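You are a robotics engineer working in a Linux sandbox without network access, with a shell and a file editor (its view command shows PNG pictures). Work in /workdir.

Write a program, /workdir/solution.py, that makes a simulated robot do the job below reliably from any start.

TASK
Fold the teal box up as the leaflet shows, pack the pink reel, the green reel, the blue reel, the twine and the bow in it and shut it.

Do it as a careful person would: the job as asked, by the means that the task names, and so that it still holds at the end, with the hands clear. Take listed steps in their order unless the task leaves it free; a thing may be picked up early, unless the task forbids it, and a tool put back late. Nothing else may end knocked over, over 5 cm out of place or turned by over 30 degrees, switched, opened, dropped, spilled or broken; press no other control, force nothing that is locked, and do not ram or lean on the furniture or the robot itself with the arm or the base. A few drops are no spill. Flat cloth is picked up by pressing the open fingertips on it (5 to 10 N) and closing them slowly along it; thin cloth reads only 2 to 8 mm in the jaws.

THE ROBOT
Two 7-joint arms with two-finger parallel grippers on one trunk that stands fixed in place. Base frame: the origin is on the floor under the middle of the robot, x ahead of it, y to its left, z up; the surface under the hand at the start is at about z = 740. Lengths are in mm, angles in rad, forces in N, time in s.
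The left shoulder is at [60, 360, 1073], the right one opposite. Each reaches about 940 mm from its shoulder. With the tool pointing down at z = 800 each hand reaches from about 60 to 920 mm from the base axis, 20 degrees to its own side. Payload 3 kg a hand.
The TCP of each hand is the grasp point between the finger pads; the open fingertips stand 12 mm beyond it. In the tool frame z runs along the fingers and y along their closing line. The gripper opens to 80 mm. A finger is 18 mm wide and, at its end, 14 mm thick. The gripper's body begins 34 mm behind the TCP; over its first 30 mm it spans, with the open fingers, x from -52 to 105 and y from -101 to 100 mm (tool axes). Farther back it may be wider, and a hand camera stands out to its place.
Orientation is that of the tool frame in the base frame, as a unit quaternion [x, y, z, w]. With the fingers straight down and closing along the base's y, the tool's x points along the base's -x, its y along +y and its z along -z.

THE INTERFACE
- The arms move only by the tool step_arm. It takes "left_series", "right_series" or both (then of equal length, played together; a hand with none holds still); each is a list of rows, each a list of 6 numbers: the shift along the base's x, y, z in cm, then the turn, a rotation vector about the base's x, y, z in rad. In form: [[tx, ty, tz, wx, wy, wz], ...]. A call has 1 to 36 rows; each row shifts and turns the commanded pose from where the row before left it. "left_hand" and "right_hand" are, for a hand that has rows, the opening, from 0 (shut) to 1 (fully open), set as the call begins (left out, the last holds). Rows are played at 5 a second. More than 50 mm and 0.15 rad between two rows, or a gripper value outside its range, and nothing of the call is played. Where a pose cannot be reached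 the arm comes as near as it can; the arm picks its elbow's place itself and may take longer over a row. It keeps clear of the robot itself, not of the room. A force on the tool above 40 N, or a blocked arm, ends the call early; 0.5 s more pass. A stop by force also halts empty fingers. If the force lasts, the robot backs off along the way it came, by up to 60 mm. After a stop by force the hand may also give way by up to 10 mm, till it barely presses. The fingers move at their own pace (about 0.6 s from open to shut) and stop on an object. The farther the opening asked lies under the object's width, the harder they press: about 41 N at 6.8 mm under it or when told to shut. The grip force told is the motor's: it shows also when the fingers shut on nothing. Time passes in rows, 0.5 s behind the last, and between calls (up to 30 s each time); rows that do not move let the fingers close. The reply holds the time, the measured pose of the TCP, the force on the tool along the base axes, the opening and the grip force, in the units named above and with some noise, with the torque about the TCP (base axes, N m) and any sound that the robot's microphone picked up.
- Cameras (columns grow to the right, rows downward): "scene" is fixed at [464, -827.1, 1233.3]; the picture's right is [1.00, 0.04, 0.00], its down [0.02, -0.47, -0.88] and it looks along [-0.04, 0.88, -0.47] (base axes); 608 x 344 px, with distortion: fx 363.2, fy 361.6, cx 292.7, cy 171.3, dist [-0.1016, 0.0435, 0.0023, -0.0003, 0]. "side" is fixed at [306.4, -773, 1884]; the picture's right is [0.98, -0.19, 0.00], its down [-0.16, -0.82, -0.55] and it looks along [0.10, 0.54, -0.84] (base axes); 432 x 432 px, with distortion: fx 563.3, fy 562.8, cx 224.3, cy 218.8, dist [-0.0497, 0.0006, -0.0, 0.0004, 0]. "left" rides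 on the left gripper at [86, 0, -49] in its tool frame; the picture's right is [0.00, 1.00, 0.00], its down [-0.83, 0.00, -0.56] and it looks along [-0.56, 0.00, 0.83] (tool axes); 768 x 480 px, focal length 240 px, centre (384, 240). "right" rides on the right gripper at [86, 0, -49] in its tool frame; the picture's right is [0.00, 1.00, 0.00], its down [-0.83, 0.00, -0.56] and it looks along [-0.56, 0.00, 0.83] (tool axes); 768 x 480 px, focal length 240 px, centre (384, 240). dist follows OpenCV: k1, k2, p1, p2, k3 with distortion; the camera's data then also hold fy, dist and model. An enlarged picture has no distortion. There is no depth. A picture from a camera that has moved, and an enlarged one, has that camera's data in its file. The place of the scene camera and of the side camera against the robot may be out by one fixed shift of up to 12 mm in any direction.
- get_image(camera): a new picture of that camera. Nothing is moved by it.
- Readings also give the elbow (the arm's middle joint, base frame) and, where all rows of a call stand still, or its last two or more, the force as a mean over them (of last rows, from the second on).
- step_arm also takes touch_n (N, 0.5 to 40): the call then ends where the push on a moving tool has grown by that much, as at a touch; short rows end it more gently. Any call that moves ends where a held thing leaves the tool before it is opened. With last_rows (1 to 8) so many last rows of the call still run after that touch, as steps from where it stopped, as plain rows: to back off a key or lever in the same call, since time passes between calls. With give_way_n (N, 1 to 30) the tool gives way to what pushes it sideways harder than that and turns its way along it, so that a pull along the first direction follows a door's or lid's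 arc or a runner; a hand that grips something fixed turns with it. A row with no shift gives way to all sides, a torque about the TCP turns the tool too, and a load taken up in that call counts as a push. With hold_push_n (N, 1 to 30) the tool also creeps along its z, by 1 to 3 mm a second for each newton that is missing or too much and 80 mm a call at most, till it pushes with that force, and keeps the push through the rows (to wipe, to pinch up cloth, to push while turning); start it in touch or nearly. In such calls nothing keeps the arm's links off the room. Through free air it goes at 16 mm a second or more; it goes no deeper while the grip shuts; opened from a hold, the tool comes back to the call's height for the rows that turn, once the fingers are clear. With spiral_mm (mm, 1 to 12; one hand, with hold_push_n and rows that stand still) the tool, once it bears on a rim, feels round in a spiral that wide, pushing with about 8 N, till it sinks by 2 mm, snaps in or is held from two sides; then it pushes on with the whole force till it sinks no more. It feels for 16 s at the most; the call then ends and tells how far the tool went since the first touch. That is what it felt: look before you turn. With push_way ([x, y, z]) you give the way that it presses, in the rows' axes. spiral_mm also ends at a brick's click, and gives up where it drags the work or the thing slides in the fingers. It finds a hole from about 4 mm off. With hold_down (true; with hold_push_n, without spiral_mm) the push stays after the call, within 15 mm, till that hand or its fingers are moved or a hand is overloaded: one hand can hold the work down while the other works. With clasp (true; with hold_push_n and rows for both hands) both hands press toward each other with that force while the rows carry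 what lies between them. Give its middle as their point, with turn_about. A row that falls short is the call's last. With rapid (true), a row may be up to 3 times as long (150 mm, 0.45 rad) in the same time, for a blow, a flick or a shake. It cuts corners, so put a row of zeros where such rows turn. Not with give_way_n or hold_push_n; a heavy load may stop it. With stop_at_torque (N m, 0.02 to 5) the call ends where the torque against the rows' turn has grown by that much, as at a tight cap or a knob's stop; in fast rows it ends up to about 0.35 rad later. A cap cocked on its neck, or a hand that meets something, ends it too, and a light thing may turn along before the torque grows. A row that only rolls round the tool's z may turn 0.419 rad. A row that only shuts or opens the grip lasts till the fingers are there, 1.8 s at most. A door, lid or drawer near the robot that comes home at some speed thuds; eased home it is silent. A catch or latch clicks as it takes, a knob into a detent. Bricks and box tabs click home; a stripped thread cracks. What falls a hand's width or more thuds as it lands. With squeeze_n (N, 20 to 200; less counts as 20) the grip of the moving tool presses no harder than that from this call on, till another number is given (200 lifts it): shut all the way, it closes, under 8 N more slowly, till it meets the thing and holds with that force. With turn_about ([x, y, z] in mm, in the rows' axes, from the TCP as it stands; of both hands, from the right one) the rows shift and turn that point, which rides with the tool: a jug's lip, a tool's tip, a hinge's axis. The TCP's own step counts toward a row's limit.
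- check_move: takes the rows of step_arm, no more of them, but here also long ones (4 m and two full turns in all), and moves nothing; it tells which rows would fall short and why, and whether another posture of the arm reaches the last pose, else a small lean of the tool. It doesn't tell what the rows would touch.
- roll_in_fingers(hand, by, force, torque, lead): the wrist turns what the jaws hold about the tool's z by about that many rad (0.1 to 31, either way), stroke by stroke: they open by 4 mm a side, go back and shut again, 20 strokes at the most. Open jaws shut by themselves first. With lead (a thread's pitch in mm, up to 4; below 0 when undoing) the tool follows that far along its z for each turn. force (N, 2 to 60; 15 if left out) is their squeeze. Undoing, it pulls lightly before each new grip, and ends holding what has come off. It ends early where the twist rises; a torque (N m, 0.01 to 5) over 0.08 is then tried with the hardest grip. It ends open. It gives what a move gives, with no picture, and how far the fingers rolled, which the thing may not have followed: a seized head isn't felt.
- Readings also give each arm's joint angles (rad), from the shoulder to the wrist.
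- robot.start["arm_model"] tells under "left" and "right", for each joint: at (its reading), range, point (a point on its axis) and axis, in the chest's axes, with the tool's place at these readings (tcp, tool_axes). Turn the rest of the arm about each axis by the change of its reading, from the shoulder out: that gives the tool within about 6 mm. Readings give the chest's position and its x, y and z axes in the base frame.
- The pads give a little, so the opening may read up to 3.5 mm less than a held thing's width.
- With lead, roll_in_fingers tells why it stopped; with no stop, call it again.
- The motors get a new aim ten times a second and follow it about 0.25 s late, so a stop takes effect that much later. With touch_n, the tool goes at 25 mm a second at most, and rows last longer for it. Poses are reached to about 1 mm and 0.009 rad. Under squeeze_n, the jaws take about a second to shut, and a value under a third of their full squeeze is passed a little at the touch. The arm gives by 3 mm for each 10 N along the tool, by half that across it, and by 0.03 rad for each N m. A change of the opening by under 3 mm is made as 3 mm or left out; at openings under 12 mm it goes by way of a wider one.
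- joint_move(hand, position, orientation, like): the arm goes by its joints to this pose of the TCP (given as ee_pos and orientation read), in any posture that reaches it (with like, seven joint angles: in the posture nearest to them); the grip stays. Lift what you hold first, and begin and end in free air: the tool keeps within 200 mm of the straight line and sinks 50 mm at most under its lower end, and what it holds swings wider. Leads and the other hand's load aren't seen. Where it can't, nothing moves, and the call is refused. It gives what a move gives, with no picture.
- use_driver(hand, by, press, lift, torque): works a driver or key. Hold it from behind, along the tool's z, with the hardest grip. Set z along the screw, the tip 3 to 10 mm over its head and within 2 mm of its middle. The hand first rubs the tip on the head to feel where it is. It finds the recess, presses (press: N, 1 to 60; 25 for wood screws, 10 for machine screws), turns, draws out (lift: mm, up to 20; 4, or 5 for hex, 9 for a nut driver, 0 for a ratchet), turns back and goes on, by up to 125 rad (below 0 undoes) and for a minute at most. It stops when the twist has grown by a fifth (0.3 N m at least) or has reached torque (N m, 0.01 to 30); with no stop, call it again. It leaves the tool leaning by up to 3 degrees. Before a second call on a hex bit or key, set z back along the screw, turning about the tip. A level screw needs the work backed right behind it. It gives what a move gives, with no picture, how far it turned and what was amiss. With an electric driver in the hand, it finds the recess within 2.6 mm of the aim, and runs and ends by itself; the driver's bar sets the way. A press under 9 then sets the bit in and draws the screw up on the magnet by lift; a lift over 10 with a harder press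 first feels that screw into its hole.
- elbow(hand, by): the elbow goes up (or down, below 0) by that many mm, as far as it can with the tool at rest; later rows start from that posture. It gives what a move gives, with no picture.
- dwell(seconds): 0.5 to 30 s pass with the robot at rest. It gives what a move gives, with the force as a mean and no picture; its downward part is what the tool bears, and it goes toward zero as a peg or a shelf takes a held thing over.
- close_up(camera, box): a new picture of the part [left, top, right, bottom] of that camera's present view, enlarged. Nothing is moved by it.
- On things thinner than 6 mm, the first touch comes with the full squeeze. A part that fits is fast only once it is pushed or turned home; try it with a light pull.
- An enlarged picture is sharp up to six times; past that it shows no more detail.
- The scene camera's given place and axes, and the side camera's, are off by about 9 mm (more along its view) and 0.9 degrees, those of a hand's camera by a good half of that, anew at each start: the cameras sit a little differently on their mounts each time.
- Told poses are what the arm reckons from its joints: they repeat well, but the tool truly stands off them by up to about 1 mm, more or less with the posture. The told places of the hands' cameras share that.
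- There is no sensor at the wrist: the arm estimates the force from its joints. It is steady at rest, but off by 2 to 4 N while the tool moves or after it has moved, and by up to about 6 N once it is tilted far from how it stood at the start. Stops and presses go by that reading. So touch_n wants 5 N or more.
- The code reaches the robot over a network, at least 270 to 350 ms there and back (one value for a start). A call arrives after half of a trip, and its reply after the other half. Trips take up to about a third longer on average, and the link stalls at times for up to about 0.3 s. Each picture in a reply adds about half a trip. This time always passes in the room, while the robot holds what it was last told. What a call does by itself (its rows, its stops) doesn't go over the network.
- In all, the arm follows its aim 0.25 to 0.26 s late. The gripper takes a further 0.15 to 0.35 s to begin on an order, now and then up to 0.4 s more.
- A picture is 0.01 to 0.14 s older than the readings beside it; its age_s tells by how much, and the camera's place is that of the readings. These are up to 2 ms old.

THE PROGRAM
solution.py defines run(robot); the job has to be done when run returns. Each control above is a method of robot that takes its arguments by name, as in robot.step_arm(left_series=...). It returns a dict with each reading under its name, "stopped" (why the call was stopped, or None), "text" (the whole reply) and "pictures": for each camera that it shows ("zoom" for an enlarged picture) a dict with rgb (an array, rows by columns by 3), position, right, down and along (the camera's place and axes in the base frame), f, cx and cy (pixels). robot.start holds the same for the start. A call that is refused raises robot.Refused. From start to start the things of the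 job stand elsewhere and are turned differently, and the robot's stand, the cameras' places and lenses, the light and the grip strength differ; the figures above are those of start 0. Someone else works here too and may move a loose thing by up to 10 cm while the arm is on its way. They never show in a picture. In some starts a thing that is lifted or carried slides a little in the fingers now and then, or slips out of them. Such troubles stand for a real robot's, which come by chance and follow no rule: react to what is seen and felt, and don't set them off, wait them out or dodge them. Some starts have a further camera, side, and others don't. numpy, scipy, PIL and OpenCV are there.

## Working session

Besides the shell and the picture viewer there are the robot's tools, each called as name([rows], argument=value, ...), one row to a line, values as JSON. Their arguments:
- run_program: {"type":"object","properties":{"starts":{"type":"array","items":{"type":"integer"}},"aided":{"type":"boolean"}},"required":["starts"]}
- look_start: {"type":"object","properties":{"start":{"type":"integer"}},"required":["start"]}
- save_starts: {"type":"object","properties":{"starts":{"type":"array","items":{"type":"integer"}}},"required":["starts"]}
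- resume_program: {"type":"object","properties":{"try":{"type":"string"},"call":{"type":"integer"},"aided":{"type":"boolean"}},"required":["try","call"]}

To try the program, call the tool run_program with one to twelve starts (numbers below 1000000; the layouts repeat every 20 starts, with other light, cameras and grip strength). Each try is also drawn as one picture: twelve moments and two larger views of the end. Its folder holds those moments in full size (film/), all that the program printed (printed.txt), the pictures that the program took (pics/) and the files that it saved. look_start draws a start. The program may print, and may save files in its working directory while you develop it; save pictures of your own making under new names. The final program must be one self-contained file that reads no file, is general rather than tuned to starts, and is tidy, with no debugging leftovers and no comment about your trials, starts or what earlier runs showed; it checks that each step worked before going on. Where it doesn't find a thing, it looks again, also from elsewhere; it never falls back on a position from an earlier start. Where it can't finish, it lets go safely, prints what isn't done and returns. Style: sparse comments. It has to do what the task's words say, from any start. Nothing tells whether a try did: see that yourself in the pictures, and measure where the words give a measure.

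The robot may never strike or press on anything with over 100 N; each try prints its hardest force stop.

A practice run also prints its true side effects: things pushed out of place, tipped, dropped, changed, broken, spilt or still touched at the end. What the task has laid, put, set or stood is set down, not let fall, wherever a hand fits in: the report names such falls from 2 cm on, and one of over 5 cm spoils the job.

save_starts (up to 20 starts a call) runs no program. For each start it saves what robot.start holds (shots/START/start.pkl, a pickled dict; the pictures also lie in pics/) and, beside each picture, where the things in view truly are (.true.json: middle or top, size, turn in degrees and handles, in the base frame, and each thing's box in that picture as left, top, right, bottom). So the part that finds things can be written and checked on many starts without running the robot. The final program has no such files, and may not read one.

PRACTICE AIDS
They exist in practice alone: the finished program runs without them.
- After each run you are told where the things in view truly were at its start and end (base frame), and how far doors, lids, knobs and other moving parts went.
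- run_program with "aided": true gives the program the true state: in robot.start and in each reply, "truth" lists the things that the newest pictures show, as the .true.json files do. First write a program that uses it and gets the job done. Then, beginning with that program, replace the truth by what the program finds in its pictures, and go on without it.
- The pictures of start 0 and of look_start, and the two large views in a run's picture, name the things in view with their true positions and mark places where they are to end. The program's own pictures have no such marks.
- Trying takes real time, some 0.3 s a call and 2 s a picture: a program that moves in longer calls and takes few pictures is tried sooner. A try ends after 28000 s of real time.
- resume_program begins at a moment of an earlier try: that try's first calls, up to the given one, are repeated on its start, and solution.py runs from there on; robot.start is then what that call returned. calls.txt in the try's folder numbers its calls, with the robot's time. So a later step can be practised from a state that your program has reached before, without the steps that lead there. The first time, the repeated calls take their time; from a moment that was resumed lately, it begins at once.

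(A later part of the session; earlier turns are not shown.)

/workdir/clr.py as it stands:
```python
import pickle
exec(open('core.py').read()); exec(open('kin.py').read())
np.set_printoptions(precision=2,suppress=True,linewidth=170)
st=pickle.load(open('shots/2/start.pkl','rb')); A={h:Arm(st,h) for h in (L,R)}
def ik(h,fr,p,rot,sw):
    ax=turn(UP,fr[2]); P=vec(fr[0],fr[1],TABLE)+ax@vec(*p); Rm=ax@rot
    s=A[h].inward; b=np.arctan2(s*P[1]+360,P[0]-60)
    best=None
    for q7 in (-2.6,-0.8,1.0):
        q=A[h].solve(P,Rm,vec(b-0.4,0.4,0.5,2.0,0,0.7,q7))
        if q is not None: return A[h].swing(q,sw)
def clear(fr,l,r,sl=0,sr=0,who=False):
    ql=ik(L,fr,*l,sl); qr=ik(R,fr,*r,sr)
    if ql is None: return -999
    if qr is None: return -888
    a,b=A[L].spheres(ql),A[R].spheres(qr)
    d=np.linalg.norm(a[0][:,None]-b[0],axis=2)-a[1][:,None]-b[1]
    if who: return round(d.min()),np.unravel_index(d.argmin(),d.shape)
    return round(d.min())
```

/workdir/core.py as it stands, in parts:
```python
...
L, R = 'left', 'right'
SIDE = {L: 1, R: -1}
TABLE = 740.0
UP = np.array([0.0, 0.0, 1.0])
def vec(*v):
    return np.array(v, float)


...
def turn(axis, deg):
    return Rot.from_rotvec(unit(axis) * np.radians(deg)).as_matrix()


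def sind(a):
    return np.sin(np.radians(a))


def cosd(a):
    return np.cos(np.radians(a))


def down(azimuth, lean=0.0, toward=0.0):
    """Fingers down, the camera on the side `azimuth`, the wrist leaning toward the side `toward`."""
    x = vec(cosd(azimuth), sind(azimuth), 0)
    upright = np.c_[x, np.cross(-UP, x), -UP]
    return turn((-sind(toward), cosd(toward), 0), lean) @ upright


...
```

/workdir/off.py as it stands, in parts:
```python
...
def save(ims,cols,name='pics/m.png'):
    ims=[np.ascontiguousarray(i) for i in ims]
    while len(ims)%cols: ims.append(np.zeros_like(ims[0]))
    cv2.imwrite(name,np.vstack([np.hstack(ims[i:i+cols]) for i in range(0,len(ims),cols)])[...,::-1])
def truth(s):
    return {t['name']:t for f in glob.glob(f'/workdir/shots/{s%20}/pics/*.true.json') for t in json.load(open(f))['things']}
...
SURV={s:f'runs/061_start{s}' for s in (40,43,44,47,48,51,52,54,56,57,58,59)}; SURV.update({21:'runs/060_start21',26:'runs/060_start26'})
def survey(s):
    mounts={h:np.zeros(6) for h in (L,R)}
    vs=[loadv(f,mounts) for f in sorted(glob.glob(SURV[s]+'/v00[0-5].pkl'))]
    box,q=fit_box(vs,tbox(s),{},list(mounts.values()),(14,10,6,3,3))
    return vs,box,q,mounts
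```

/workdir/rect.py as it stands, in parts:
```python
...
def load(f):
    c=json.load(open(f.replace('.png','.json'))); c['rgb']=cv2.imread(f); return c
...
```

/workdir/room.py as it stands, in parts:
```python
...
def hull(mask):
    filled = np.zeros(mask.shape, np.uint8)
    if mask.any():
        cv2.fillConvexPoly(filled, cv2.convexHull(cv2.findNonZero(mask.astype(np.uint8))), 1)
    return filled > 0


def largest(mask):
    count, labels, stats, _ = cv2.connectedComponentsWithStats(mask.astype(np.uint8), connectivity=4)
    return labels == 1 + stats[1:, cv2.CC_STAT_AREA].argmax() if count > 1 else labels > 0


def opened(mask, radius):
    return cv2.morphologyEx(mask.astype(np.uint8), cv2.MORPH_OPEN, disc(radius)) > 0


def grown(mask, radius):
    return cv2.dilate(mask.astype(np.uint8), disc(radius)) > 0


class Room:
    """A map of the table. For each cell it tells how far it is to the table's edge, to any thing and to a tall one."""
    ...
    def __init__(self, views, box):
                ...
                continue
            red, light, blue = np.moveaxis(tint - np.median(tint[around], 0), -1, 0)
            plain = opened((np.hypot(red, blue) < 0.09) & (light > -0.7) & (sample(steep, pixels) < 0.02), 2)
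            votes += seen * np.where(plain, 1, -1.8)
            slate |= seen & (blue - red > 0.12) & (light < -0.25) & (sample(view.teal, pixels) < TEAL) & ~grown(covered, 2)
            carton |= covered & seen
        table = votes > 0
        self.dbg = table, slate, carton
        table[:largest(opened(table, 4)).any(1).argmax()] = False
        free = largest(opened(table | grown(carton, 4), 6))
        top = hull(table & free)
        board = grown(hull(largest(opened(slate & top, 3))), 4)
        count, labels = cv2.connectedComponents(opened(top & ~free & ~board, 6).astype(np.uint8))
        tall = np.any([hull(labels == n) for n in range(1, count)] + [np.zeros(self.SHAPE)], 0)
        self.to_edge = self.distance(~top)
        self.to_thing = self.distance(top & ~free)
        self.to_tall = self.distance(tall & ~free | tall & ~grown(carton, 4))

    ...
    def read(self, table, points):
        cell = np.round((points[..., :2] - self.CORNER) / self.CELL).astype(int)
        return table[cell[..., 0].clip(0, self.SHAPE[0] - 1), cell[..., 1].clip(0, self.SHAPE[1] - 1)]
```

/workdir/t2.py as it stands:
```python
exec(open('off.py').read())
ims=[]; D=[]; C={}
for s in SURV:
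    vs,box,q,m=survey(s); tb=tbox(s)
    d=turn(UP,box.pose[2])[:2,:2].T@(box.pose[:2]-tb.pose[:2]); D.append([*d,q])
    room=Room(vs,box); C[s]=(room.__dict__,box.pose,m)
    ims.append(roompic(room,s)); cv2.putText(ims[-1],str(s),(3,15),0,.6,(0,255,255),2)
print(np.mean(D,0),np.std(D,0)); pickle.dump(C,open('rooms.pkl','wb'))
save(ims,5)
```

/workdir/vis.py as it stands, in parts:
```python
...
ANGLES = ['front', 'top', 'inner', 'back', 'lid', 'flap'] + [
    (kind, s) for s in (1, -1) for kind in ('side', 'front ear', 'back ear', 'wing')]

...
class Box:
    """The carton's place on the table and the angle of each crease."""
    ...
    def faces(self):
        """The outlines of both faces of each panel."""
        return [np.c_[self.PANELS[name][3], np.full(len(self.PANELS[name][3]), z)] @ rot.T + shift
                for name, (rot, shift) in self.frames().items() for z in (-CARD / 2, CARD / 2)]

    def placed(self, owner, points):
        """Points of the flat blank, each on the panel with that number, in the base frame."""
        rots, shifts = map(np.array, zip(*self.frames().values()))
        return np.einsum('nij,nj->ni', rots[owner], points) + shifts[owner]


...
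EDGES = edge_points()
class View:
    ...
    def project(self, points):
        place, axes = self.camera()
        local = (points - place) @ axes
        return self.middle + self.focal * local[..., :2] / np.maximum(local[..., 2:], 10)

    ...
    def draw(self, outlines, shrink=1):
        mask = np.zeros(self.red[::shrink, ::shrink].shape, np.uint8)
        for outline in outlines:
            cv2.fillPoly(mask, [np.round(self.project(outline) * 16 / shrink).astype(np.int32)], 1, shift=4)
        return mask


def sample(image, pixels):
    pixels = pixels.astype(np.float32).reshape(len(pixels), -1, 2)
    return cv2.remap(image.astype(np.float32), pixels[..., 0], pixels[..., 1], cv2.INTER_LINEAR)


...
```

View /workdir/pics/m.png

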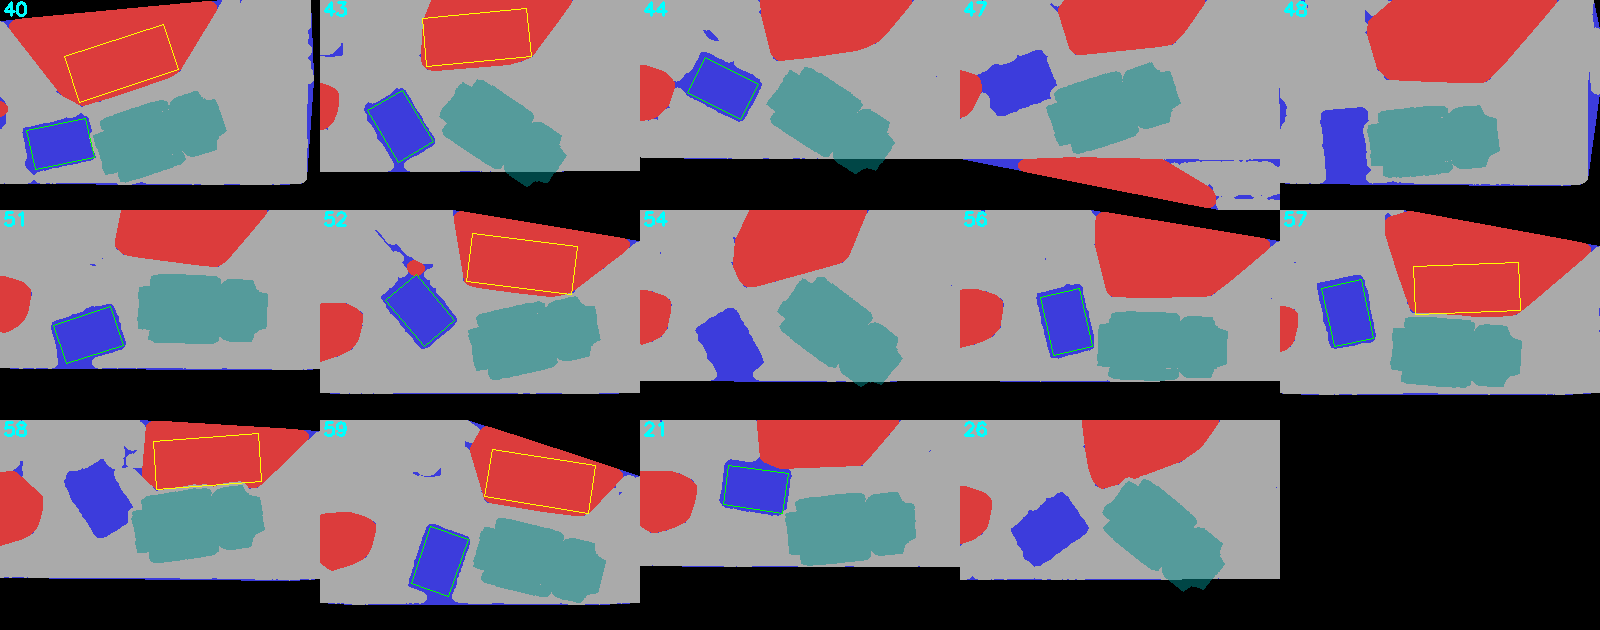

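```bash
cd /workdir && python3 - <<'EOF'
s=open('room.py').read()
s=s.replace("        table[:largest(opened(table, 4)).any(1).argmax()] = False\n","""        share = table.sum(1) / (~grown(carton, 3)).sum(1)
        table[:np.convolve(share, [1] * 5 + [-1] * 5, 'same')[:100].argmax() - 1] = False
""")
s=s.replace("for n in range(1, count)]","for n in range(1, count) if (labels == n).sum() > 400]")
open('room.py','w').write(s)
EOF
python3 t2.py; cat > t4.py <<'EOF'
exec(open('clr.py').read())
OPS={'near':(((-31,-56,15),down(-90,3,-90)),[((154,56,12),down(90)),((50,56,25),down(90))]),
'far':(((31,-56,15),down(-90,3,-90)),[((-154,56,12),down(90)),((-50,56,25),down(90))]),
'ears':([((145,-118,42),down(-90,12,-90)),((-145,-118,42),down(-90,12,-90)),((60,-40,42),down(-90,12,-90)),((-60,-40,42),down(-90,12,-90))],((15,150,15),down(0))),
'front':([((-15,-202,12),down(180)),((-15,-70,50),down(180))],((30,80,15),down(0))),
'stand':([((100,-60,49),down(-90,12,-90)),((-100,-60,49),down(-90,12,-90))],((30,80,15),down(0))),
'bears':(((0,-79,64),down(-90,10,-90)),[((x,y,42),down(90,12,90)) for x,y in((145,118),(-145,118),(60,40),(-60,40))]),
'flap':(((15,135,15),down(0)),[((-52,339,12),down(180,15,180)),((-52,285,40),down(180,15,180))]),
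'nwing':(((0,146,17),down(-90,20,-90)),[((139,248,12),down(90)),((60,248,20),down(90))]),
'fwing':(((0,146,17),down(-90,20,-90)),[((-139,248,12),down(90)),((-60,248,20),down(90))]),
'back':(((0,-78,65),down(-90,25,-90)),[((0,82,220),down(180,39,-90))]),
'shut':(((0,-78,65),down(-90,35,-90)),[((0,100,130),down(180,30,90))]),
'tuck':(((0,-85,75),down(-90,20,-90)),[((0,60,85),down(180,30,90))]),
}
def wr(h,fr,p,rot):
    ax=turn(UP,fr[2]); w=vec(fr[0],fr[1],0)+ax@(vec(*p)-207*rot[:,2]); return np.hypot(w[0]-60,w[1]-360*SIDE[h])
from multiprocessing import Pool
def job(a):
    n,yaw=a; l,r=OPS[n]; ls=l if isinstance(l,list) else [l]; rs=r if isinstance(r,list) else [r]; out=[]
    for x in (420,500,580):
        for y in (-280,-160,-40):
            fr=(x,y,yaw)
            if not all(320<wr(L,fr,*a)<785 for a in ls) or not all(320<wr(R,fr,*a)<785 for a in rs): out.append('   .'); continue
            out.append('%4d'%max(-99,min(clear(fr,a,b,35,35) for a in ls for b in rs)))
        out.append(' |')
    return f'{n:6s}{yaw} '+''.join(out)
with Pool(2) as P:
    o=P.map(job,[(n,y) for n in OPS for y in (160,180,200)])
for i in range(0,len(o),3): print(o[i],'|',o[i+1][6:],'|',o[i+2][6:])
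EOF
time python3 t4.py
```

```text
[-0.    0.06  0.98] [0.76 0.43 0.01]
near  160    .   .  31 |   .  31  31 |   .  16  17 | | 180    .   .  31 |   .  31  31 |   .  31  31 | | 200    .   .   . |   .  31  31 |  31  31  31 |
far   160   31  31  31 |  31  31  31 |  31  31  31 | | 180   31  31  31 |  31  31  31 |  19  31  31 | | 200   18  31  31 |   0  22  29 | -19   0  13 |
ears  160    .   .  61 |   .  62  61 |   .   .  61 | | 180   62  62  61 |  61  62  61 |   .  62  62 | | 200   62  62  61 |  61  62  61 |  61  61  61 |
front 160    . -15 -15 | -15 -15 -15 |   . -15 -15 | | 180  -15 -15 -15 | -15 -15 -15 | -15 -15 -15 | | 200  -15 -15 -15 | -15 -15 -15 | -15 -15 -15 |
stand 160    .  21  21 |   .  21  21 |   .   .  21 | | 180  -26  21  21 |  21  21  21 |   .  21  21 | | 200   21  21  21 |  21  21  21 |  21  21  21 |
bears 160    .   .   . |   .   .  61 |  61  61  61 | | 180    .   .   . |   .   .  61 |  61  61  61 | | 200    .   .   . |  45  61  61 |  31  51  61 |
flap  160    .  24  23 |   .  24  24 |   .   .  24 | | 180    .  23  23 |   .  17  23 |   .   .  24 | | 200    .  -5  12 |   .   .   0 |   .   . -10 |
nwing 160    .   .   . |   .   .   . |   .   .  42 | | 180    .   .   . |   .   .   . |   .   .  42 | | 200    .  20   . |   .  42  42 |   .   .  42 |
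fwing 160    .  -8  39 |   .  42  42 |   .  42  42 | | 180    .  42  42 |   .  42  42 |   .   .  42 | | 200    .  28  42 |   .  17  28 |   .   .  15 |
back  160   35  35  35 |  35  34  34 |  34  34  34 | | 180   38  39  38 |  37  37  36 |  36  36  35 | | 200   40  34 -13 |  40  40  34 |  39  39  39 |
shut  160    .   .   . | 127 127 127 | 127 127 127 | | 180  127 127 108 | 127 127 127 | 127 127 127 | | 200  127 127 127 | 127 127 127 | 127 127 127 |
tuck  160    .   .  58 |  58  58  58 |  58  59  58 | | 180   58  58  58 |  58  58  59 |  58  59  58 | | 200   58  59  58 |  58  58  58 |  58  58  58 |
real	0m7.347s
user	0m14.070s
sys	0m0.063s
```

```bash
cd /workdir && for r in 037 038 039 040 041 042; do echo "== $r"; sed -n '/^def main/,$p' runs/${r}_start2/solution.py | head -32; done; grep -v "^truly" runs/038_start2/printed.txt | cut -c1-170 | tail -24
```

```text
== 037
def main(g):
    g.true_frame()
    g.travel({L:[(vec(0,-200,200),down(-90))],R:[(vec(0,200,200),down(90))]})
    fold_side(g,1,80); g.true_frame()
    fold_side(g,-1,62); g.true_frame()
    g.travel({L:[(vec(0,-130,130),down(-90))]})
    hold(g,R,down(0),15,150)
    fold_ear(g,L,1,-1); g.snap('ear')
    fold_ear(g,L,-1,-1); g.snap('ear')
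== 038
def main(g):
    g.true_frame()
    g.rise(R); g.true_frame()
    hold(g,R,down(0),30,80,(0,-1),force=20)
    g.travel({L:[(vec(-15,-200,130),down(180))]})
    raise_front(g)
    g.travel({L:[(vec(130,-60,130),down(-90,12,-90))]})
    stand_side(g,L,1,-1); g.snap('nudged')
    stand_side(g,L,-1,-1); g.snap('nudged')
    roll_front(g)
== 039
def main(g):
    g.true_frame()
    g.aim[L]=(g.measured(L)[0]-vec(0,0,3.5),g.measured(L)[1])
    rot,x=down(180),-15
    for gap,z in ((42,32),(36,24),(33,18),(26,17),(19,16),(13,15),(0,15)):
        y=-84+max(gap,10)/2
        why=g.go(L,(vec(x,y,z+TIP),rot,4),grip=gap,rest=3,squeeze_n=30)
        g.show(); g.snap(f'gap{gap}',cam='side',P=(0,-80,20),half=130)
    g.go(L,(g.aim_pos(L),rot),grip=30,rest=3); g.snap('open',P=(0,-80,20),half=130)
    g.rise(L); g.rise(R); g.travel({L:[(vec(0,-250,200),rot)],R:[(vec(100,250,250),None)]}); g.snap('free',half=150)
== 040
def main(g):
    g.true_frame()
    g.aim[L]=(g.measured(L)[0]-vec(0,0,3.5),g.measured(L)[1])
    rot,x=down(180),-15
    for gap,z in ((42,32),(36,24),(33,18),(26,14),(21,9)):
        y=-84+max(gap,10)/2
        why=g.go(L,(vec(x,y,z+TIP),rot,4),grip=gap,rest=1)
    g.show([L]); g.snap('low',P=(0,-80,20),half=130)
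    p=vec(x,-76,21)
    g.go(L,(p,rot,4),grip=0,rest=5)
    g.show([L]); g.snap('shut',P=(0,-80,20),half=130)
    for k in range(3):
        g.go(L,(p,down(180,6,90)),(p,down(180,4,-90)),(p,down(180,4,-90)),rest=2)
        g.show([L]); g.snap('rock',P=(0,-80,20),half=130)
        if g.width(L)<12: break
    g.go(L,(p,rot),grip=30,rest=3); g.snap('open',P=(0,-80,20),half=130)
    g.rise(L); g.rise(R); g.travel({L:[(vec(0,-250,200),rot)],R:[(vec(100,250,250),None)]}); g.snap('free',half=150)
== 041
def main(g):
    g.true_frame()
    rot=down(180)
    g.come_down(L,vec(0,-78,72),rot,0)
    print(g.touch(L,-UP,15,step=0.5,force=5)); g.snap('touch',P=(0,-80,20),half=130)
    for d in (4,4,4,4):
        g.go(L,(g.aim_pos(L)-d*UP,rot,2),rest=2); g.show([L]); g.snap('press',P=(0,-80,20),half=130)
    g.rise(L); g.travel({L:[(vec(0,-250,200),rot)]}); g.snap('free',half=150)
    g.travel({R:[(vec(0,40,110),down(90))]}); g.snap('cam',cam=R)
== 042
def main(g):
    g.true_frame()
    rot,x=down(180),-15
    p=vec(x,-78,22)
    g.come_down(L,p,rot,30)
    g.go(L,(p,rot,4),grip=0,rest=5)
    g.show([L]); g.snap('shut',P=(0,-80,20),half=130); print(g.last['text'])
    for a in (4,8,-4,8):
        g.go(L,(p-6*UP,down(180,a,90),2),rest=3)
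        g.show([L]); g.snap(f'rock{a}',P=(0,-80,20),half=130)
    g.go(L,(p,rot),grip=30,rest=3); g.snap('open',P=(0,-80,20),half=130)
    g.rise(L); g.snap('free',half=150)
t196 R [17.0,150.2,120.9] e[2.7,0.3,-9.1] F[-0.2,0.1,0.2] g79.9 OFF 
t207 R [29.2,79.5,14.9] e[-2.0,0.5,-0.3] F[2.3,3.4,20.3] g79.9 held
t237 L [-15.8,-139.9,97.9] e[-0.7,-0.4,1.5] F[-1.7,-3.7,1.5] g0.0 
   lifted BOX(0,0,1 yaw178 tilt0) fw=48 iw=13 lfe=94 rbe=-35 rfe=94 rs=82 wt=14
   rest BOX(0,0,1 yaw178 tilt0) fw=22 lbe=-33 rbe=-35 rs=82
   nudged BOX(0,0,1 yaw178 tilt0) lbe=-33 lfe=94 ls=81 rbe=-35 rfe=94 rs=86
   nudged BOX(0,0,1 yaw178 tilt0) lbe=-33 lfe=94 ls=86 rbe=-35 rfe=94 rs=86
t287 L [-15.1,-121.7,109.4] e[-0.1,-0.7,0.4] F[-0.3,-3.3,-1.1] g49.3 R [29.2,79.3,14.9] e[-2.1,0.3,-0.3] F[-0.8,1.1,19.2] g79.9 
   [-83.  97.] BOX(0,0,1 yaw178 tilt0) fw=84 iw=5 lfe=94 rbe=-35 rfe=94 rs=86 wt=6
t290 L [-15.2,-106.8,105.9] e[-0.2,-0.5,2.1] F[-0.0,-2.7,0.9] g49.3 R [29.2,79.3,14.9] e[-2.1,0.3,-0.3] F[-0.8,1.3,19.4] g79.9 
   [-68.  92.] BOX(0,0,1 yaw178 tilt0) fw=91 iw=8 lfe=94 rbe=-35 rfe=94 rs=86 wt=10
t292 L [-15.1,-94.8,98.2] e[-0.1,0.3,3.4] F[0.6,-0.7,3.4] g49.3 R [29.2,79.3,14.9] e[-2.1,0.3,-0.3] F[-0.8,1.3,19.2] g79.9 
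   [-57.  83.] BOX(0,0,1 yaw178 tilt0) fw=91 iw=13 lfe=94 rbe=-35 rfe=94 rs=86 wt=23
t295 L [-14.9,-87.7,86.9] e[0.1,1.2,3.6] F[2.2,-0.3,5.2] g49.6 R [29.2,79.3,14.9] e[-2.1,0.3,-0.3] F[-1.0,1.1,19.1] g79.9 
   [-51.  71.] BOX(0,0,1 yaw178 tilt0) fw=91 iw=13 lfe=94 rbe=-35 rfe=94 rs=86 wt=41
t298 L [-15.3,-81.7,74.2] e[-0.3,-1.7,1.2] F[2.9,-5.3,2.4] g49.0 R [29.2,79.3,14.9] e[-2.1,0.3,-0.3] F[-0.9,1.4,19.1] g79.9 
   [-42  61] BOX(0,0,1 yaw178 tilt0) fw=91 iw=12 lfe=95 ls=86 rbe=-35 rfe=96 rs=86 wt=61
t300 L [-15.8,-77.8,67.4] e[-0.8,-1.8,1.4] F[2.7,-4.2,3.7] g49.0 R [29.2,79.3,14.9] e[-2.1,0.3,-0.3] F[-0.9,1.2,19.3] g79.9 
   [-38  54] BOX(0,0,1 yaw178 tilt0) fw=91 iw=13 lfe=96 ls=86 rbe=-35 rfe=97 rs=86 wt=71
t302 L [-15.6,-74.3,61.8] e[-0.6,-1.3,3.8] F[1.8,-4.7,6.0] g49.0 R [29.2,79.3,14.9] e[-2.1,0.3,-0.3] F[-1.0,1.3,19.1] g79.9 
   [-35  46] BOX(0,0,1 yaw178 tilt0) fw=91 iw=14 lfe=97 ls=88 rbe=-35 rfe=98 rs=88 wt=79
t305 L [-16.1,-70.7,53.5] e[-1.1,0.3,3.5] F[-0.7,-3.1,7.1] g49.3 R [29.3,79.3,14.9] e[-2.0,0.3,-0.3] F[-0.9,1.3,19.1] g79.9 
   [-33  38] BOX(0,0,1 yaw178 tilt0) fw=91 iw=20 lfe=96 ls=90 rbe=-35 rfe=97 rs=90 wt=86
```

```bash
cd /workdir && python3 - <<'EOF'
s=open('room.py').read()
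a=s.index("        board = grown(")
s=s[:a]+'''        board = grown(hull(largest(opened(slate & top, 3))), 1)
        count, labels = cv2.connectedComponents(opened(top & ~free & ~grown(board, 4), 6).astype(np.uint8))
        tall = np.any([hull(labels == n) for n in range(1, count) if (labels == n).sum() > 400] + [top & False], 0)
        self.to_edge = self.distance(~top)
        self.to_thing = self.distance(opened(top & ~free, 2) | board | tall)
        self.to_tall = self.distance(tall)

    def distance(self, mask):
        outside, inside = (cv2.distanceTransform(m.astype(np.uint8), cv2.DIST_L2, 5) for m in (~mask, mask))
        return self.CELL * (outside - inside)

    def read(self, table, points):
        return sample(table, ((points[..., :2] - self.CORNER) / self.CELL)[..., ::-1], cv2.BORDER_REPLICATE)

    def clearance(self, points):
        """For each row of points (x, y, height), their least distance from the things. Tall things lean back."""
        height = points[..., 2]
        leaning = self.read(self.to_tall, points - height[..., None] * vec(0.55, 0, 0))
        return np.where(height < 34, self.read(self.to_thing, points), leaning).min(-1)


def at_poses(poses, points):
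    """Points of the box's frame for each of the box's poses, as (x, y, height)."""
    x, y, z = np.asarray(points, float).T
    cos, sin = cosd(poses[:, 2:]), sind(poses[:, 2:])
    return np.stack(np.broadcast_arrays(poses[:, :1] + cos * x - sin * y, poses[:, 1:2] + sin * x + cos * y, z), -1)


HAND_CORNERS = np.array([(x, y, -34) for x in (-32, 32) for y in (-100, -50, 0, 50, 100)]
                        + [(98, 0, -37), (-52, 0, -65)] + [(x, y, 12) for x in (-9, 9) for y in (-13, 13)])


def margin(room, poses, stations):
    """For each pose of the box, by how many mm the hands could stand at the stations (hand, TCP, rotation)."""
    margins = []
    for hand, tcp, rot in stations:
        spots = at_poses(poses, [tcp, tcp - 207 * rot[:, 2]])
        reach = np.linalg.norm(spots[:, 1, :2] - (60, 360 * SIDE[hand]), axis=1)
        margins += [reach - 322, 782 - reach, room.clearance(at_poses(poses, tcp + HAND_CORNERS @ rot.T))]
        if tcp[2] < 20:
            margins.append(room.read(room.to_edge, spots)[:, 0] - (4 if tcp[2] < 13 else 50))
    return np.min(margins, 0)


def outline_of(box):
    corners = Box((0, 0, 0), box.angles).placed(*EDGES[:2])[::3]
    return corners - TABLE * UP


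def choose_place(room, box, steps):
    """The pose to slide the box to, at which the most of the next steps can be done, and the poses on the way."""
    poses = np.stack(np.meshgrid(np.arange(370, 700, 8.0), np.arange(-380, 100, 10.0), np.arange(160, 211, 5.0)), -1).reshape(-1, 3)
    outline = outline_of(box)
    least, count = np.full(len(poses), 25.0), np.zeros(len(poses))
    going = np.arange(len(poses))
    for number, (stations, (low, high)) in enumerate(steps):
        spare = margin(room, poses[going], stations)
        if number == 0:
            spare = np.minimum(spare, room.clearance(at_poses(poses, outline)) - 2)
        good = (spare > 3) & (low <= poses[going, 2]) & (poses[going, 2] <= high)
        going, spare = going[good], spare[good]
        least[going], count[going] = np.minimum(least[going], spare), number + 1
        if not len(going):
            break
    merit = 5 * count + least - 0.5 * abs(poses[:, 2] - 180) - 0.01 * np.linalg.norm(poses[:, :2] - box.pose[:2], axis=1)
    allowed = min(room.clearance(at_poses(box.pose[None], outline))[0] - 2, 2)
    detours = [vec(0, 0, 0)] + [vec(x, y, 0) for x in (-30, 0, 30) for y in (-60, -30, 0)]
    for best in np.argsort(-merit)[:min(60, (count > 0).sum())]:
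        for detour in detours:
            way = [box.pose, box.pose + detour, poses[best]]
            passed = np.concatenate([np.linspace(a, b, 16) for a, b in zip(way, way[1:])])
            if room.clearance(at_poses(passed, outline)).min() >= allowed:
                return way[1 + (not detour.any()):]
    return None
'''
open('room.py','w').write(s)
s=open('vis.py').read()
s=s.replace("def sample(image, pixels):","def sample(image, pixels, border=cv2.BORDER_CONSTANT):").replace("pixels[..., 1], cv2.INTER_LINEAR)","pixels[..., 1], cv2.INTER_LINEAR, borderMode=border)")
open('vis.py','w').write(s)
EOF
python3 t2.py; cat > t5.py <<'EOF'
exec(open('off.py').read())
C=pickle.load(open('rooms.pkl','rb'))
def S(*a): return [(h,vec(*p),r) for h,p,r in a]
lean=down(-90,12,-90)
OPS=[('near',S((L,(-31,-56,15),down(-90,3,-90)),(R,(154,56,12),down(90))),(165,205),{('side',1):86,('back ear',1):-35}),
('far',S((L,(31,-56,15),down(-90,3,-90)),(R,(-154,56,12),down(90))),(160,188),{('side',-1):86}),
('ears',S((R,(15,150,15),down(0)),*[(L,(145*s,-118,42),lean) for s in (1,-1)]),(160,205),{('front ear',1):94,('front ear',-1):94}),
('front',S((R,(40,92,15),down(0)),(L,(-25,-202,12),down(180)),(L,(-25,-240,48),down(180)),*[(L,(130*s,-60,49),lean) for s in (1,-1)]),(165,205),{'front':90,'top':82,'inner':97}),
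('bears',S((L,(0,-79,64),down(-90,10,-90)),*[(R,(145*s,118,42),down(90,12,90)) for s in (1,-1)]),(160,205),{('back ear',1):94,('back ear',-1):94}),
('flap',S((L,(15,135,15),down(0)),(R,(-52,339,12),down(180,15,180))),(160,186),{'flap':52}),
('fwing',S((L,(0,146,17),down(-90,20,-90)),(R,(-140,248,12),down(90))),(170,200),{('wing',-1):95}),
('nwing',S((L,(0,146,17),down(-90,20,-90)),(R,(140,248,12),down(90))),(165,210),{('wing',1):95}),
('back',S((L,(0,-78,65),down(-90,25,-90)),(R,(0,290,22),down(180,20,90)),(R,(0,82,220),down(180,39,-90)),(R,(0,290,110),down(180,30,90))),(165,195),{})]
for s,(d,pose,m) in C.items():
    room=Room.__new__(Room); room.__dict__=d; box=Box(pose); box.pose[2]%=360; o=[]; t=time.time()
    for i,(n,st,(lo,hi),ang) in enumerate(OPS):
        mg=margin(room,box.pose[None],st)[0]
        if mg<0 or not lo<=box.pose[2]<=hi or i==0:
            way=choose_place(room,box,[o_[1:3] for o_ in OPS[i:]])
            if way is None: o.append(f'[{n} NONE]'); break
            box.pose=way[-1]; o.append(('*' if len(way)>1 else '')+str(box.pose.astype(int).tolist()).replace(' ','')); mg=margin(room,box.pose[None],st)[0]
        o.append(f'{n}{mg:.0f}'); box.angles.update(ang)
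    print(s,' '.join(o),f'{time.time()-t:.1f}s')
EOF
python3 t5.py
```

```text
[-0.    0.06  0.98] [0.76 0.43 0.01]
40 [426,-60,180] near1 [442,-290,185] far93 ears25 front29 [538,-300,180] bears26 [522,-110,185] flap22 fwing61 nwing22 back47 3.0s
43 [530,-160,180] near25 [466,-160,180] far31 ears37 front31 [546,-270,180] bears26 [466,-150,180] flap28 fwing70 [546,-140,180] nwing25 back110 3.2s
44 [514,-130,185] near12 far10 ears26 front4 bears7 flap11 fwing35 nwing15 back180 0.6s
47 [522,-50,185] near24 far26 ears49 front51 bears37 flap69 fwing43 nwing26 back174 0.6s
48 [458,-50,180] near30 [402,-90,180] far27 ears26 front29 [458,40,170] bears24 flap110 fwing26 [514,40,180] nwing27 back77 2.4s
51 [530,-190,175] near15 far16 ears36 front20 [538,-90,180] bears25 flap36 fwing13 nwing17 back165 1.5s
52 [near NONE] 0.6s
54 [554,-230,180] near26 [482,-230,180] far54 ears27 front46 [522,-110,185] bears17 flap22 fwing28 nwing22 back123 1.9s
56 [near NONE] 0.5s
57 [418,-120,180] near-47 [418,-120,180] far-85 [418,-120,180] ears-33 [378,-60,185] front29 [378,-60,180] bears-100 flap32 [370,-230,175] fwing27 [370,-230,180] nwing-115 back36 5.0s
58 [554,-230,180] near26 [458,-320,180] far27 ears31 [466,-270,180] front26 [402,90,180] bears28 [442,-60,180] flap27 fwing42 [554,-120,180] nwing32 back96 3.5s
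59 [near NONE] 0.8s
21 [554,-260,180] near-4 far20 [530,-250,190] ears28 front25 bears41 [490,-130,180] flap27 fwing42 [498,-130,195] nwing25 back173 2.8s
26 [562,-240,180] near28 [490,-250,180] far63 ears27 front27 [522,-100,185] bears21 flap30 fwing38 nwing22 back162 1.7s
```

```bash
cd /workdir && python3 - <<'EOF'
s=open('room.py').read()
s=s.replace("least, count = np.full(len(poses), 25.0), np.zeros(len(poses))","least, count = np.full(len(poses), 22.0), np.full(len(poses), -99)")
open('room.py','w').write(s)
EOF
python3 t5.py
```

```text
40 [434,-70,165] near21 far27 [442,-300,180] ears21 front21 [530,-130,180] bears6 flap9 fwing47 nwing8 back39 2.1s
43 [522,-150,180] near22 [474,-160,180] far23 ears29 front33 [522,-50,170] bears19 flap95 fwing51 [538,-40,180] nwing24 back115 2.4s
44 [514,-130,185] near12 far10 ears26 front4 bears7 flap11 fwing35 nwing15 back180 0.6s
47 [522,-50,185] near24 far26 ears49 front51 bears37 flap69 fwing43 nwing26 back174 0.6s
48 [426,-60,170] near15 far15 ears13 front23 [450,40,170] bears23 flap116 fwing34 [506,50,180] nwing24 back85 1.9s
51 [530,-190,175] near15 far16 ears36 front20 [538,-90,180] bears25 flap36 fwing13 nwing17 back165 1.1s
52 [near NONE] 0.6s
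54 [554,-230,180] near26 [490,-250,180] far52 ears24 front27 [522,-110,185] bears17 flap22 fwing28 nwing22 back123 1.7s
56 [near NONE] 0.8s
57 [426,-60,175] near9 [370,-370,160] far27 [378,-90,190] ears27 front19 [386,60,160] bears24 [370,40,170] flap36 fwing22 [426,-240,195] nwing7 back49 3.4s
58 [554,-230,180] near26 [466,-230,180] far19 ears44 front26 [402,90,180] bears28 [442,-50,180] flap27 fwing42 [546,-120,180] nwing24 back104 3.0s
59 [near NONE] 0.6s
21 [562,-260,185] near12 far9 ears8 *[498,-40,185] front18 bears19 flap47 fwing63 [522,-160,190] nwing21 back181 1.9s
26 [562,-240,180] near28 [490,-240,180] far61 ears24 front33 [522,-100,185] bears21 flap30 fwing38 nwing22 back162 1.7s
```

```bash
cd /workdir && python3 - <<'EOF'
s=open('t4.py').read()
a=s.index("OPS="); b=s.index("def wr(")
s=s[:a]+"""OPS={'nearL':([((154,-56,12),down(-90)),((50,-56,25),down(-90))],((-31,56,15),down(90,3,90))),
'front':([((-25,-202,12),down(180)),((-25,-70,50),down(180)),((-25,-78,16),down(180,8,90))],((40,92,15),down(0))),
'nbear':(((0,-79,64),down(-90,10,-90)),[((x,y,42),down(90,12,90)) for x,y in((145,118),(60,40))]),
'nwing':(((0,146,17),down(-90,20,-90)),[((139,248,12),down(90)),((60,248,20),down(90))]),
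}
"""+s[b:]
s=s.replace("(160,180,200)","(165,190,215)").replace("(420,500,580)","(410,480,550)").replace("(-280,-160,-40)","(-290,-190,-90)")
open('t4b.py','w').write(s)
EOF
python3 t4b.py
```

```text
nearL 165   31  31  31 |  31  31  31 |  31  31  31 | | 190   31  31  31 |  18  31  31 |   1  23  31 | | 215  -15   9  26 | -32 -11   4 | -47 -29 -16 |
front 165    .   .   6 |   5   6   6 |   .   5   6 | | 190   -7   6   6 |   6   6   6 |   6   6   6 | | 215    6   6   6 |   6   6   6 |   6   6   6 |
nbear 165    .   .   . |   .   .   . |   .   .  61 | | 190    .   .   . |  61   .   . |  61  61  61 | | 215   61  61  61 |  61  61  61 |  60  61  61 |
nwing 165    .   .   . |   .   .   . |   .   .   . | | 190    .   .   . |   .  32  42 |   .   .  42 | | 215    .  42  42 |   .  42  42 |   .   .  42 |
```

```bash
cd /workdir && python3 - <<'EOF'
s=open('room.py').read()
a=s.index("def choose_place(")
s=s[:a]+'''def choose_place(room, box, steps):
    """The pose to slide the box to, at which many of the next steps (stations, range of yaw) can be done; or None."""
    poses = np.stack(np.meshgrid(np.arange(380, 680, 8.0), np.arange(-380, 80, 10.0), np.arange(160, 216, 5.0)), -1).reshape(-1, 3)
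    outline = outline_of(box)
    least, count = np.full(len(poses), 25.0), np.zeros(len(poses))
    going = np.flatnonzero(room.clearance(at_poses(poses, outline)) > 5)
    for stations, (low, high) in steps:
        going = going[(low <= poses[going, 2]) & (poses[going, 2] <= high)]
        if not len(going):
            break
        spare = margin(room, poses[going], stations)
        going, spare = going[spare > 4], spare[spare > 4]
        least[going] = np.minimum(least[going], spare)
        count[going] += 1
    merit = 4 * count + least - 0.3 * abs(poses[:, 2] - 180) - 0.03 * np.linalg.norm(poses[:, :2] - box.pose[:2], axis=1)
    allowed = min(room.clearance(at_poses(box.pose[None], outline))[0] - 2, 3)
    for best in np.argsort(-merit):
        if count[best] and room.clearance(at_poses(np.linspace(box.pose, poses[best], 20), outline)).min() >= allowed:
            return poses[best]
    return None
'''
open('room.py','w').write(s)
s=open('t5.py').read()
s=s.replace("""('near',S((L,(-31,-56,15),down(-90,3,-90)),(R,(154,56,12),down(90))),(165,205)""","""('near',S((R,(-31,56,15),down(90,3,90)),(L,(154,-56,12),down(-90))),(160,188)""")
s=s.replace("""('bears',S((L,(0,-79,64),down(-90,10,-90)),*[(R,(145*s,118,42),down(90,12,90)) for s in (1,-1)]),(160,205),{('back ear',1):94,('back ear',-1):94}),""",
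"""('fbear',S((L,(0,-79,64),down(-90,10,-90)),(R,(-142,118,42),down(90,12,90))),(160,205),{('back ear',-1):94}),
('nbear',S((L,(0,-79,64),down(-90,10,-90)),(R,(142,118,42),down(90,12,90))),(160,215),{('back ear',1):94}),""")
s=s.replace("(165,210),{('wing',1)","(165,215),{('wing',1)")
s=s.replace("box.pose=way[-1]; o.append(('*' if len(way)>1 else '')+str(","box.pose=way; o.append(str(").replace(" or i==0:",":")
open('t5.py','w').write(s)
EOF
python3 t5.py
```

```text
40 [444,-300,185] near36 far92 ears27 front32 fbear121 [532,-90,185] nbear36 flap32 fwing39 nwing32 back32 1.6s
43 [484,-250,180] near28 far26 ears27 front31 fbear78 [580,-100,170] nbear52 flap20 fwing25 nwing19 back56 1.3s
44 [524,-220,180] near16 far17 ears15 front20 fbear59 nbear1 [564,-90,175] flap28 fwing23 nwing23 back129 1.0s
47 [532,-30,180] near28 far17 ears40 front17 fbear54 nbear49 flap86 fwing51 nwing20 back151 0.5s
48 near13 far6 [420,-80,180] ears30 front33 fbear34 [436,60,175] nbear28 flap96 fwing27 [500,70,180] nwing29 back91 1.5s
51 near70 [508,-220,180] far28 ears56 front33 fbear55 [540,-80,175] nbear28 flap51 fwing28 nwing0 back134 0.9s
52 [468,-270,180] near60 [388,-360,180] far26 ears25 [452,-290,180] front25 [420,-310,180] fbear25 [516,-350,180] nbear26 [396,-190,180] flap26 fwing31 [548,-140,180] nwing27 back31 3.6s
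54 [484,-240,180] near28 far54 ears27 front38 fbear106 [572,-80,175] nbear56 flap31 fwing25 nwing32 back49 1.0s
56 [484,-220,180] near28 [396,-280,170] far25 [436,-270,190] ears25 front31 [412,-270,180] fbear26 [524,-330,180] nbear26 [396,-190,180] flap26 fwing31 [524,-150,185] nwing26 back25 3.6s
57 near20 [380,-380,160] far25 [388,-380,205] ears41 front30 [388,-380,175] fbear35 [460,-380,190] nbear31 [380,-210,170] flap27 fwing34 [380,-240,205] nwing18 [380,-240,180] back40 3.4s
58 [564,-210,180] near45 [460,-210,180] far23 ears45 front20 fbear50 [548,-100,175] nbear29 flap31 [468,-100,180] fwing31 [548,-100,180] nwing26 back99 2.3s
59 near50 [380,-280,170] far25 [428,-310,190] ears46 front26 [380,-310,180] fbear26 [452,-380,190] nbear24 [388,-200,175] flap26 fwing29 [428,-210,200] nwing25 [428,-210,180] back96 3.6s
21 [564,-260,165] near28 far28 [524,-250,190] ears29 front30 fbear54 nbear38 [500,-130,180] flap26 fwing52 [524,-130,190] nwing27 back173 2.1s
26 [532,-250,180] near28 far25 [516,-230,190] ears26 front35 fbear61 nbear26 [548,-90,180] flap30 fwing34 nwing27 back130 1.6s
```

```bash
cd /workdir && cp steps.py old/steps_060.py
cat > t6.py <<'EOF'
exec(open('off.py').read())
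import collections
acc=collections.defaultdict(list)
for s in SURV:
    vs,box,q,m=survey(s); T=truth(s)
    for v in vs:
        ring=grown(v.draw(box.faces()),22)&~grown(v.draw(box.faces()),8)&(v.open>0)
        white=np.median(v.rgb[ring],0)
        for n in ('pink reel','green reel','blue reel','twine','bow','gift wrap work board','yellow t-shirt'):
            if n not in T: continue
            c=np.array(T[n]['centre']); a=np.arange(0,360,20)
            P=c+np.c_[17*cosd(a),17*sind(a),0*a+9] if n[:4]!='gift' else c+np.c_[3*cosd(a),3*sind(a),0*a+4]+turn(UP,T[n]['yaw'])@vec(-55,-100,0)
            u=v.project(P)[None]
            if sample(v.open,u).min()<1: continue
            col=np.median(sample(v.rgb,u)[0],0)/white
            h=cv2.cvtColor((col[None,None]).astype(np.float32),cv2.COLOR_RGB2HSV)[0,0]
            acc[n].append([(h[0]+60)%360-60,h[1],h[2]])
for n,a in acc.items(): print(n,len(a),'hue',np.percentile(np.array(a)[:,0],[0,5,50,95,100]).round(),'sat',np.percentile(np.array(a)[:,1],[0,5,50,100]),'val',np.percentile(np.array(a)[:,2],[0,50,100]))
ims=[]
for s in (40,47,52,59):
    vs,box,q,m=survey(s); T=truth(s); v=vs[0]
    for n in ('pink reel','green reel','blue reel','twine','bow'):
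        u=v.project(np.array(T[n]['centre'])); ims.append(cv2.resize(cv2.getRectSubPix(v.raw,(60,60),tuple(u)),(150,150),interpolation=cv2.INTER_CUBIC))
save(ims,10)
EOF
python3 t6.py
```

```text
pink reel 48 hue [-22. -21. -20. -18. -18.] sat [0.41 0.43 0.46 0.49] val [0.78 1.1  1.26]
green reel 48 hue [130. 131. 133. 137. 140.] sat [0.45 0.49 0.55 0.59] val [0.44 0.67 0.85]
blue reel 50 hue [224. 224. 225. 225. 226.] sat [0.62 0.66 0.69 0.72] val [0.53 0.86 1.16]
twine 48 hue [29. 30. 31. 33. 34.] sat [0.44 0.48 0.53 0.56] val [0.42 0.7  0.9 ]
bow 47 hue [-49. -45. -18. 270. 289.] sat [0.11 0.12 0.24 0.64] val [0.31 0.49 0.65]
gift wrap work board 34 hue [194. 203. 207. 209. 209.] sat [0.24 0.24 0.25 0.28] val [0.45 0.62 0.77]
yellow t-shirt 9 hue [40. 40. 40. 41. 41.] sat [0.64 0.64 0.65 0.69] val [0.7  0.76 0.83]
```

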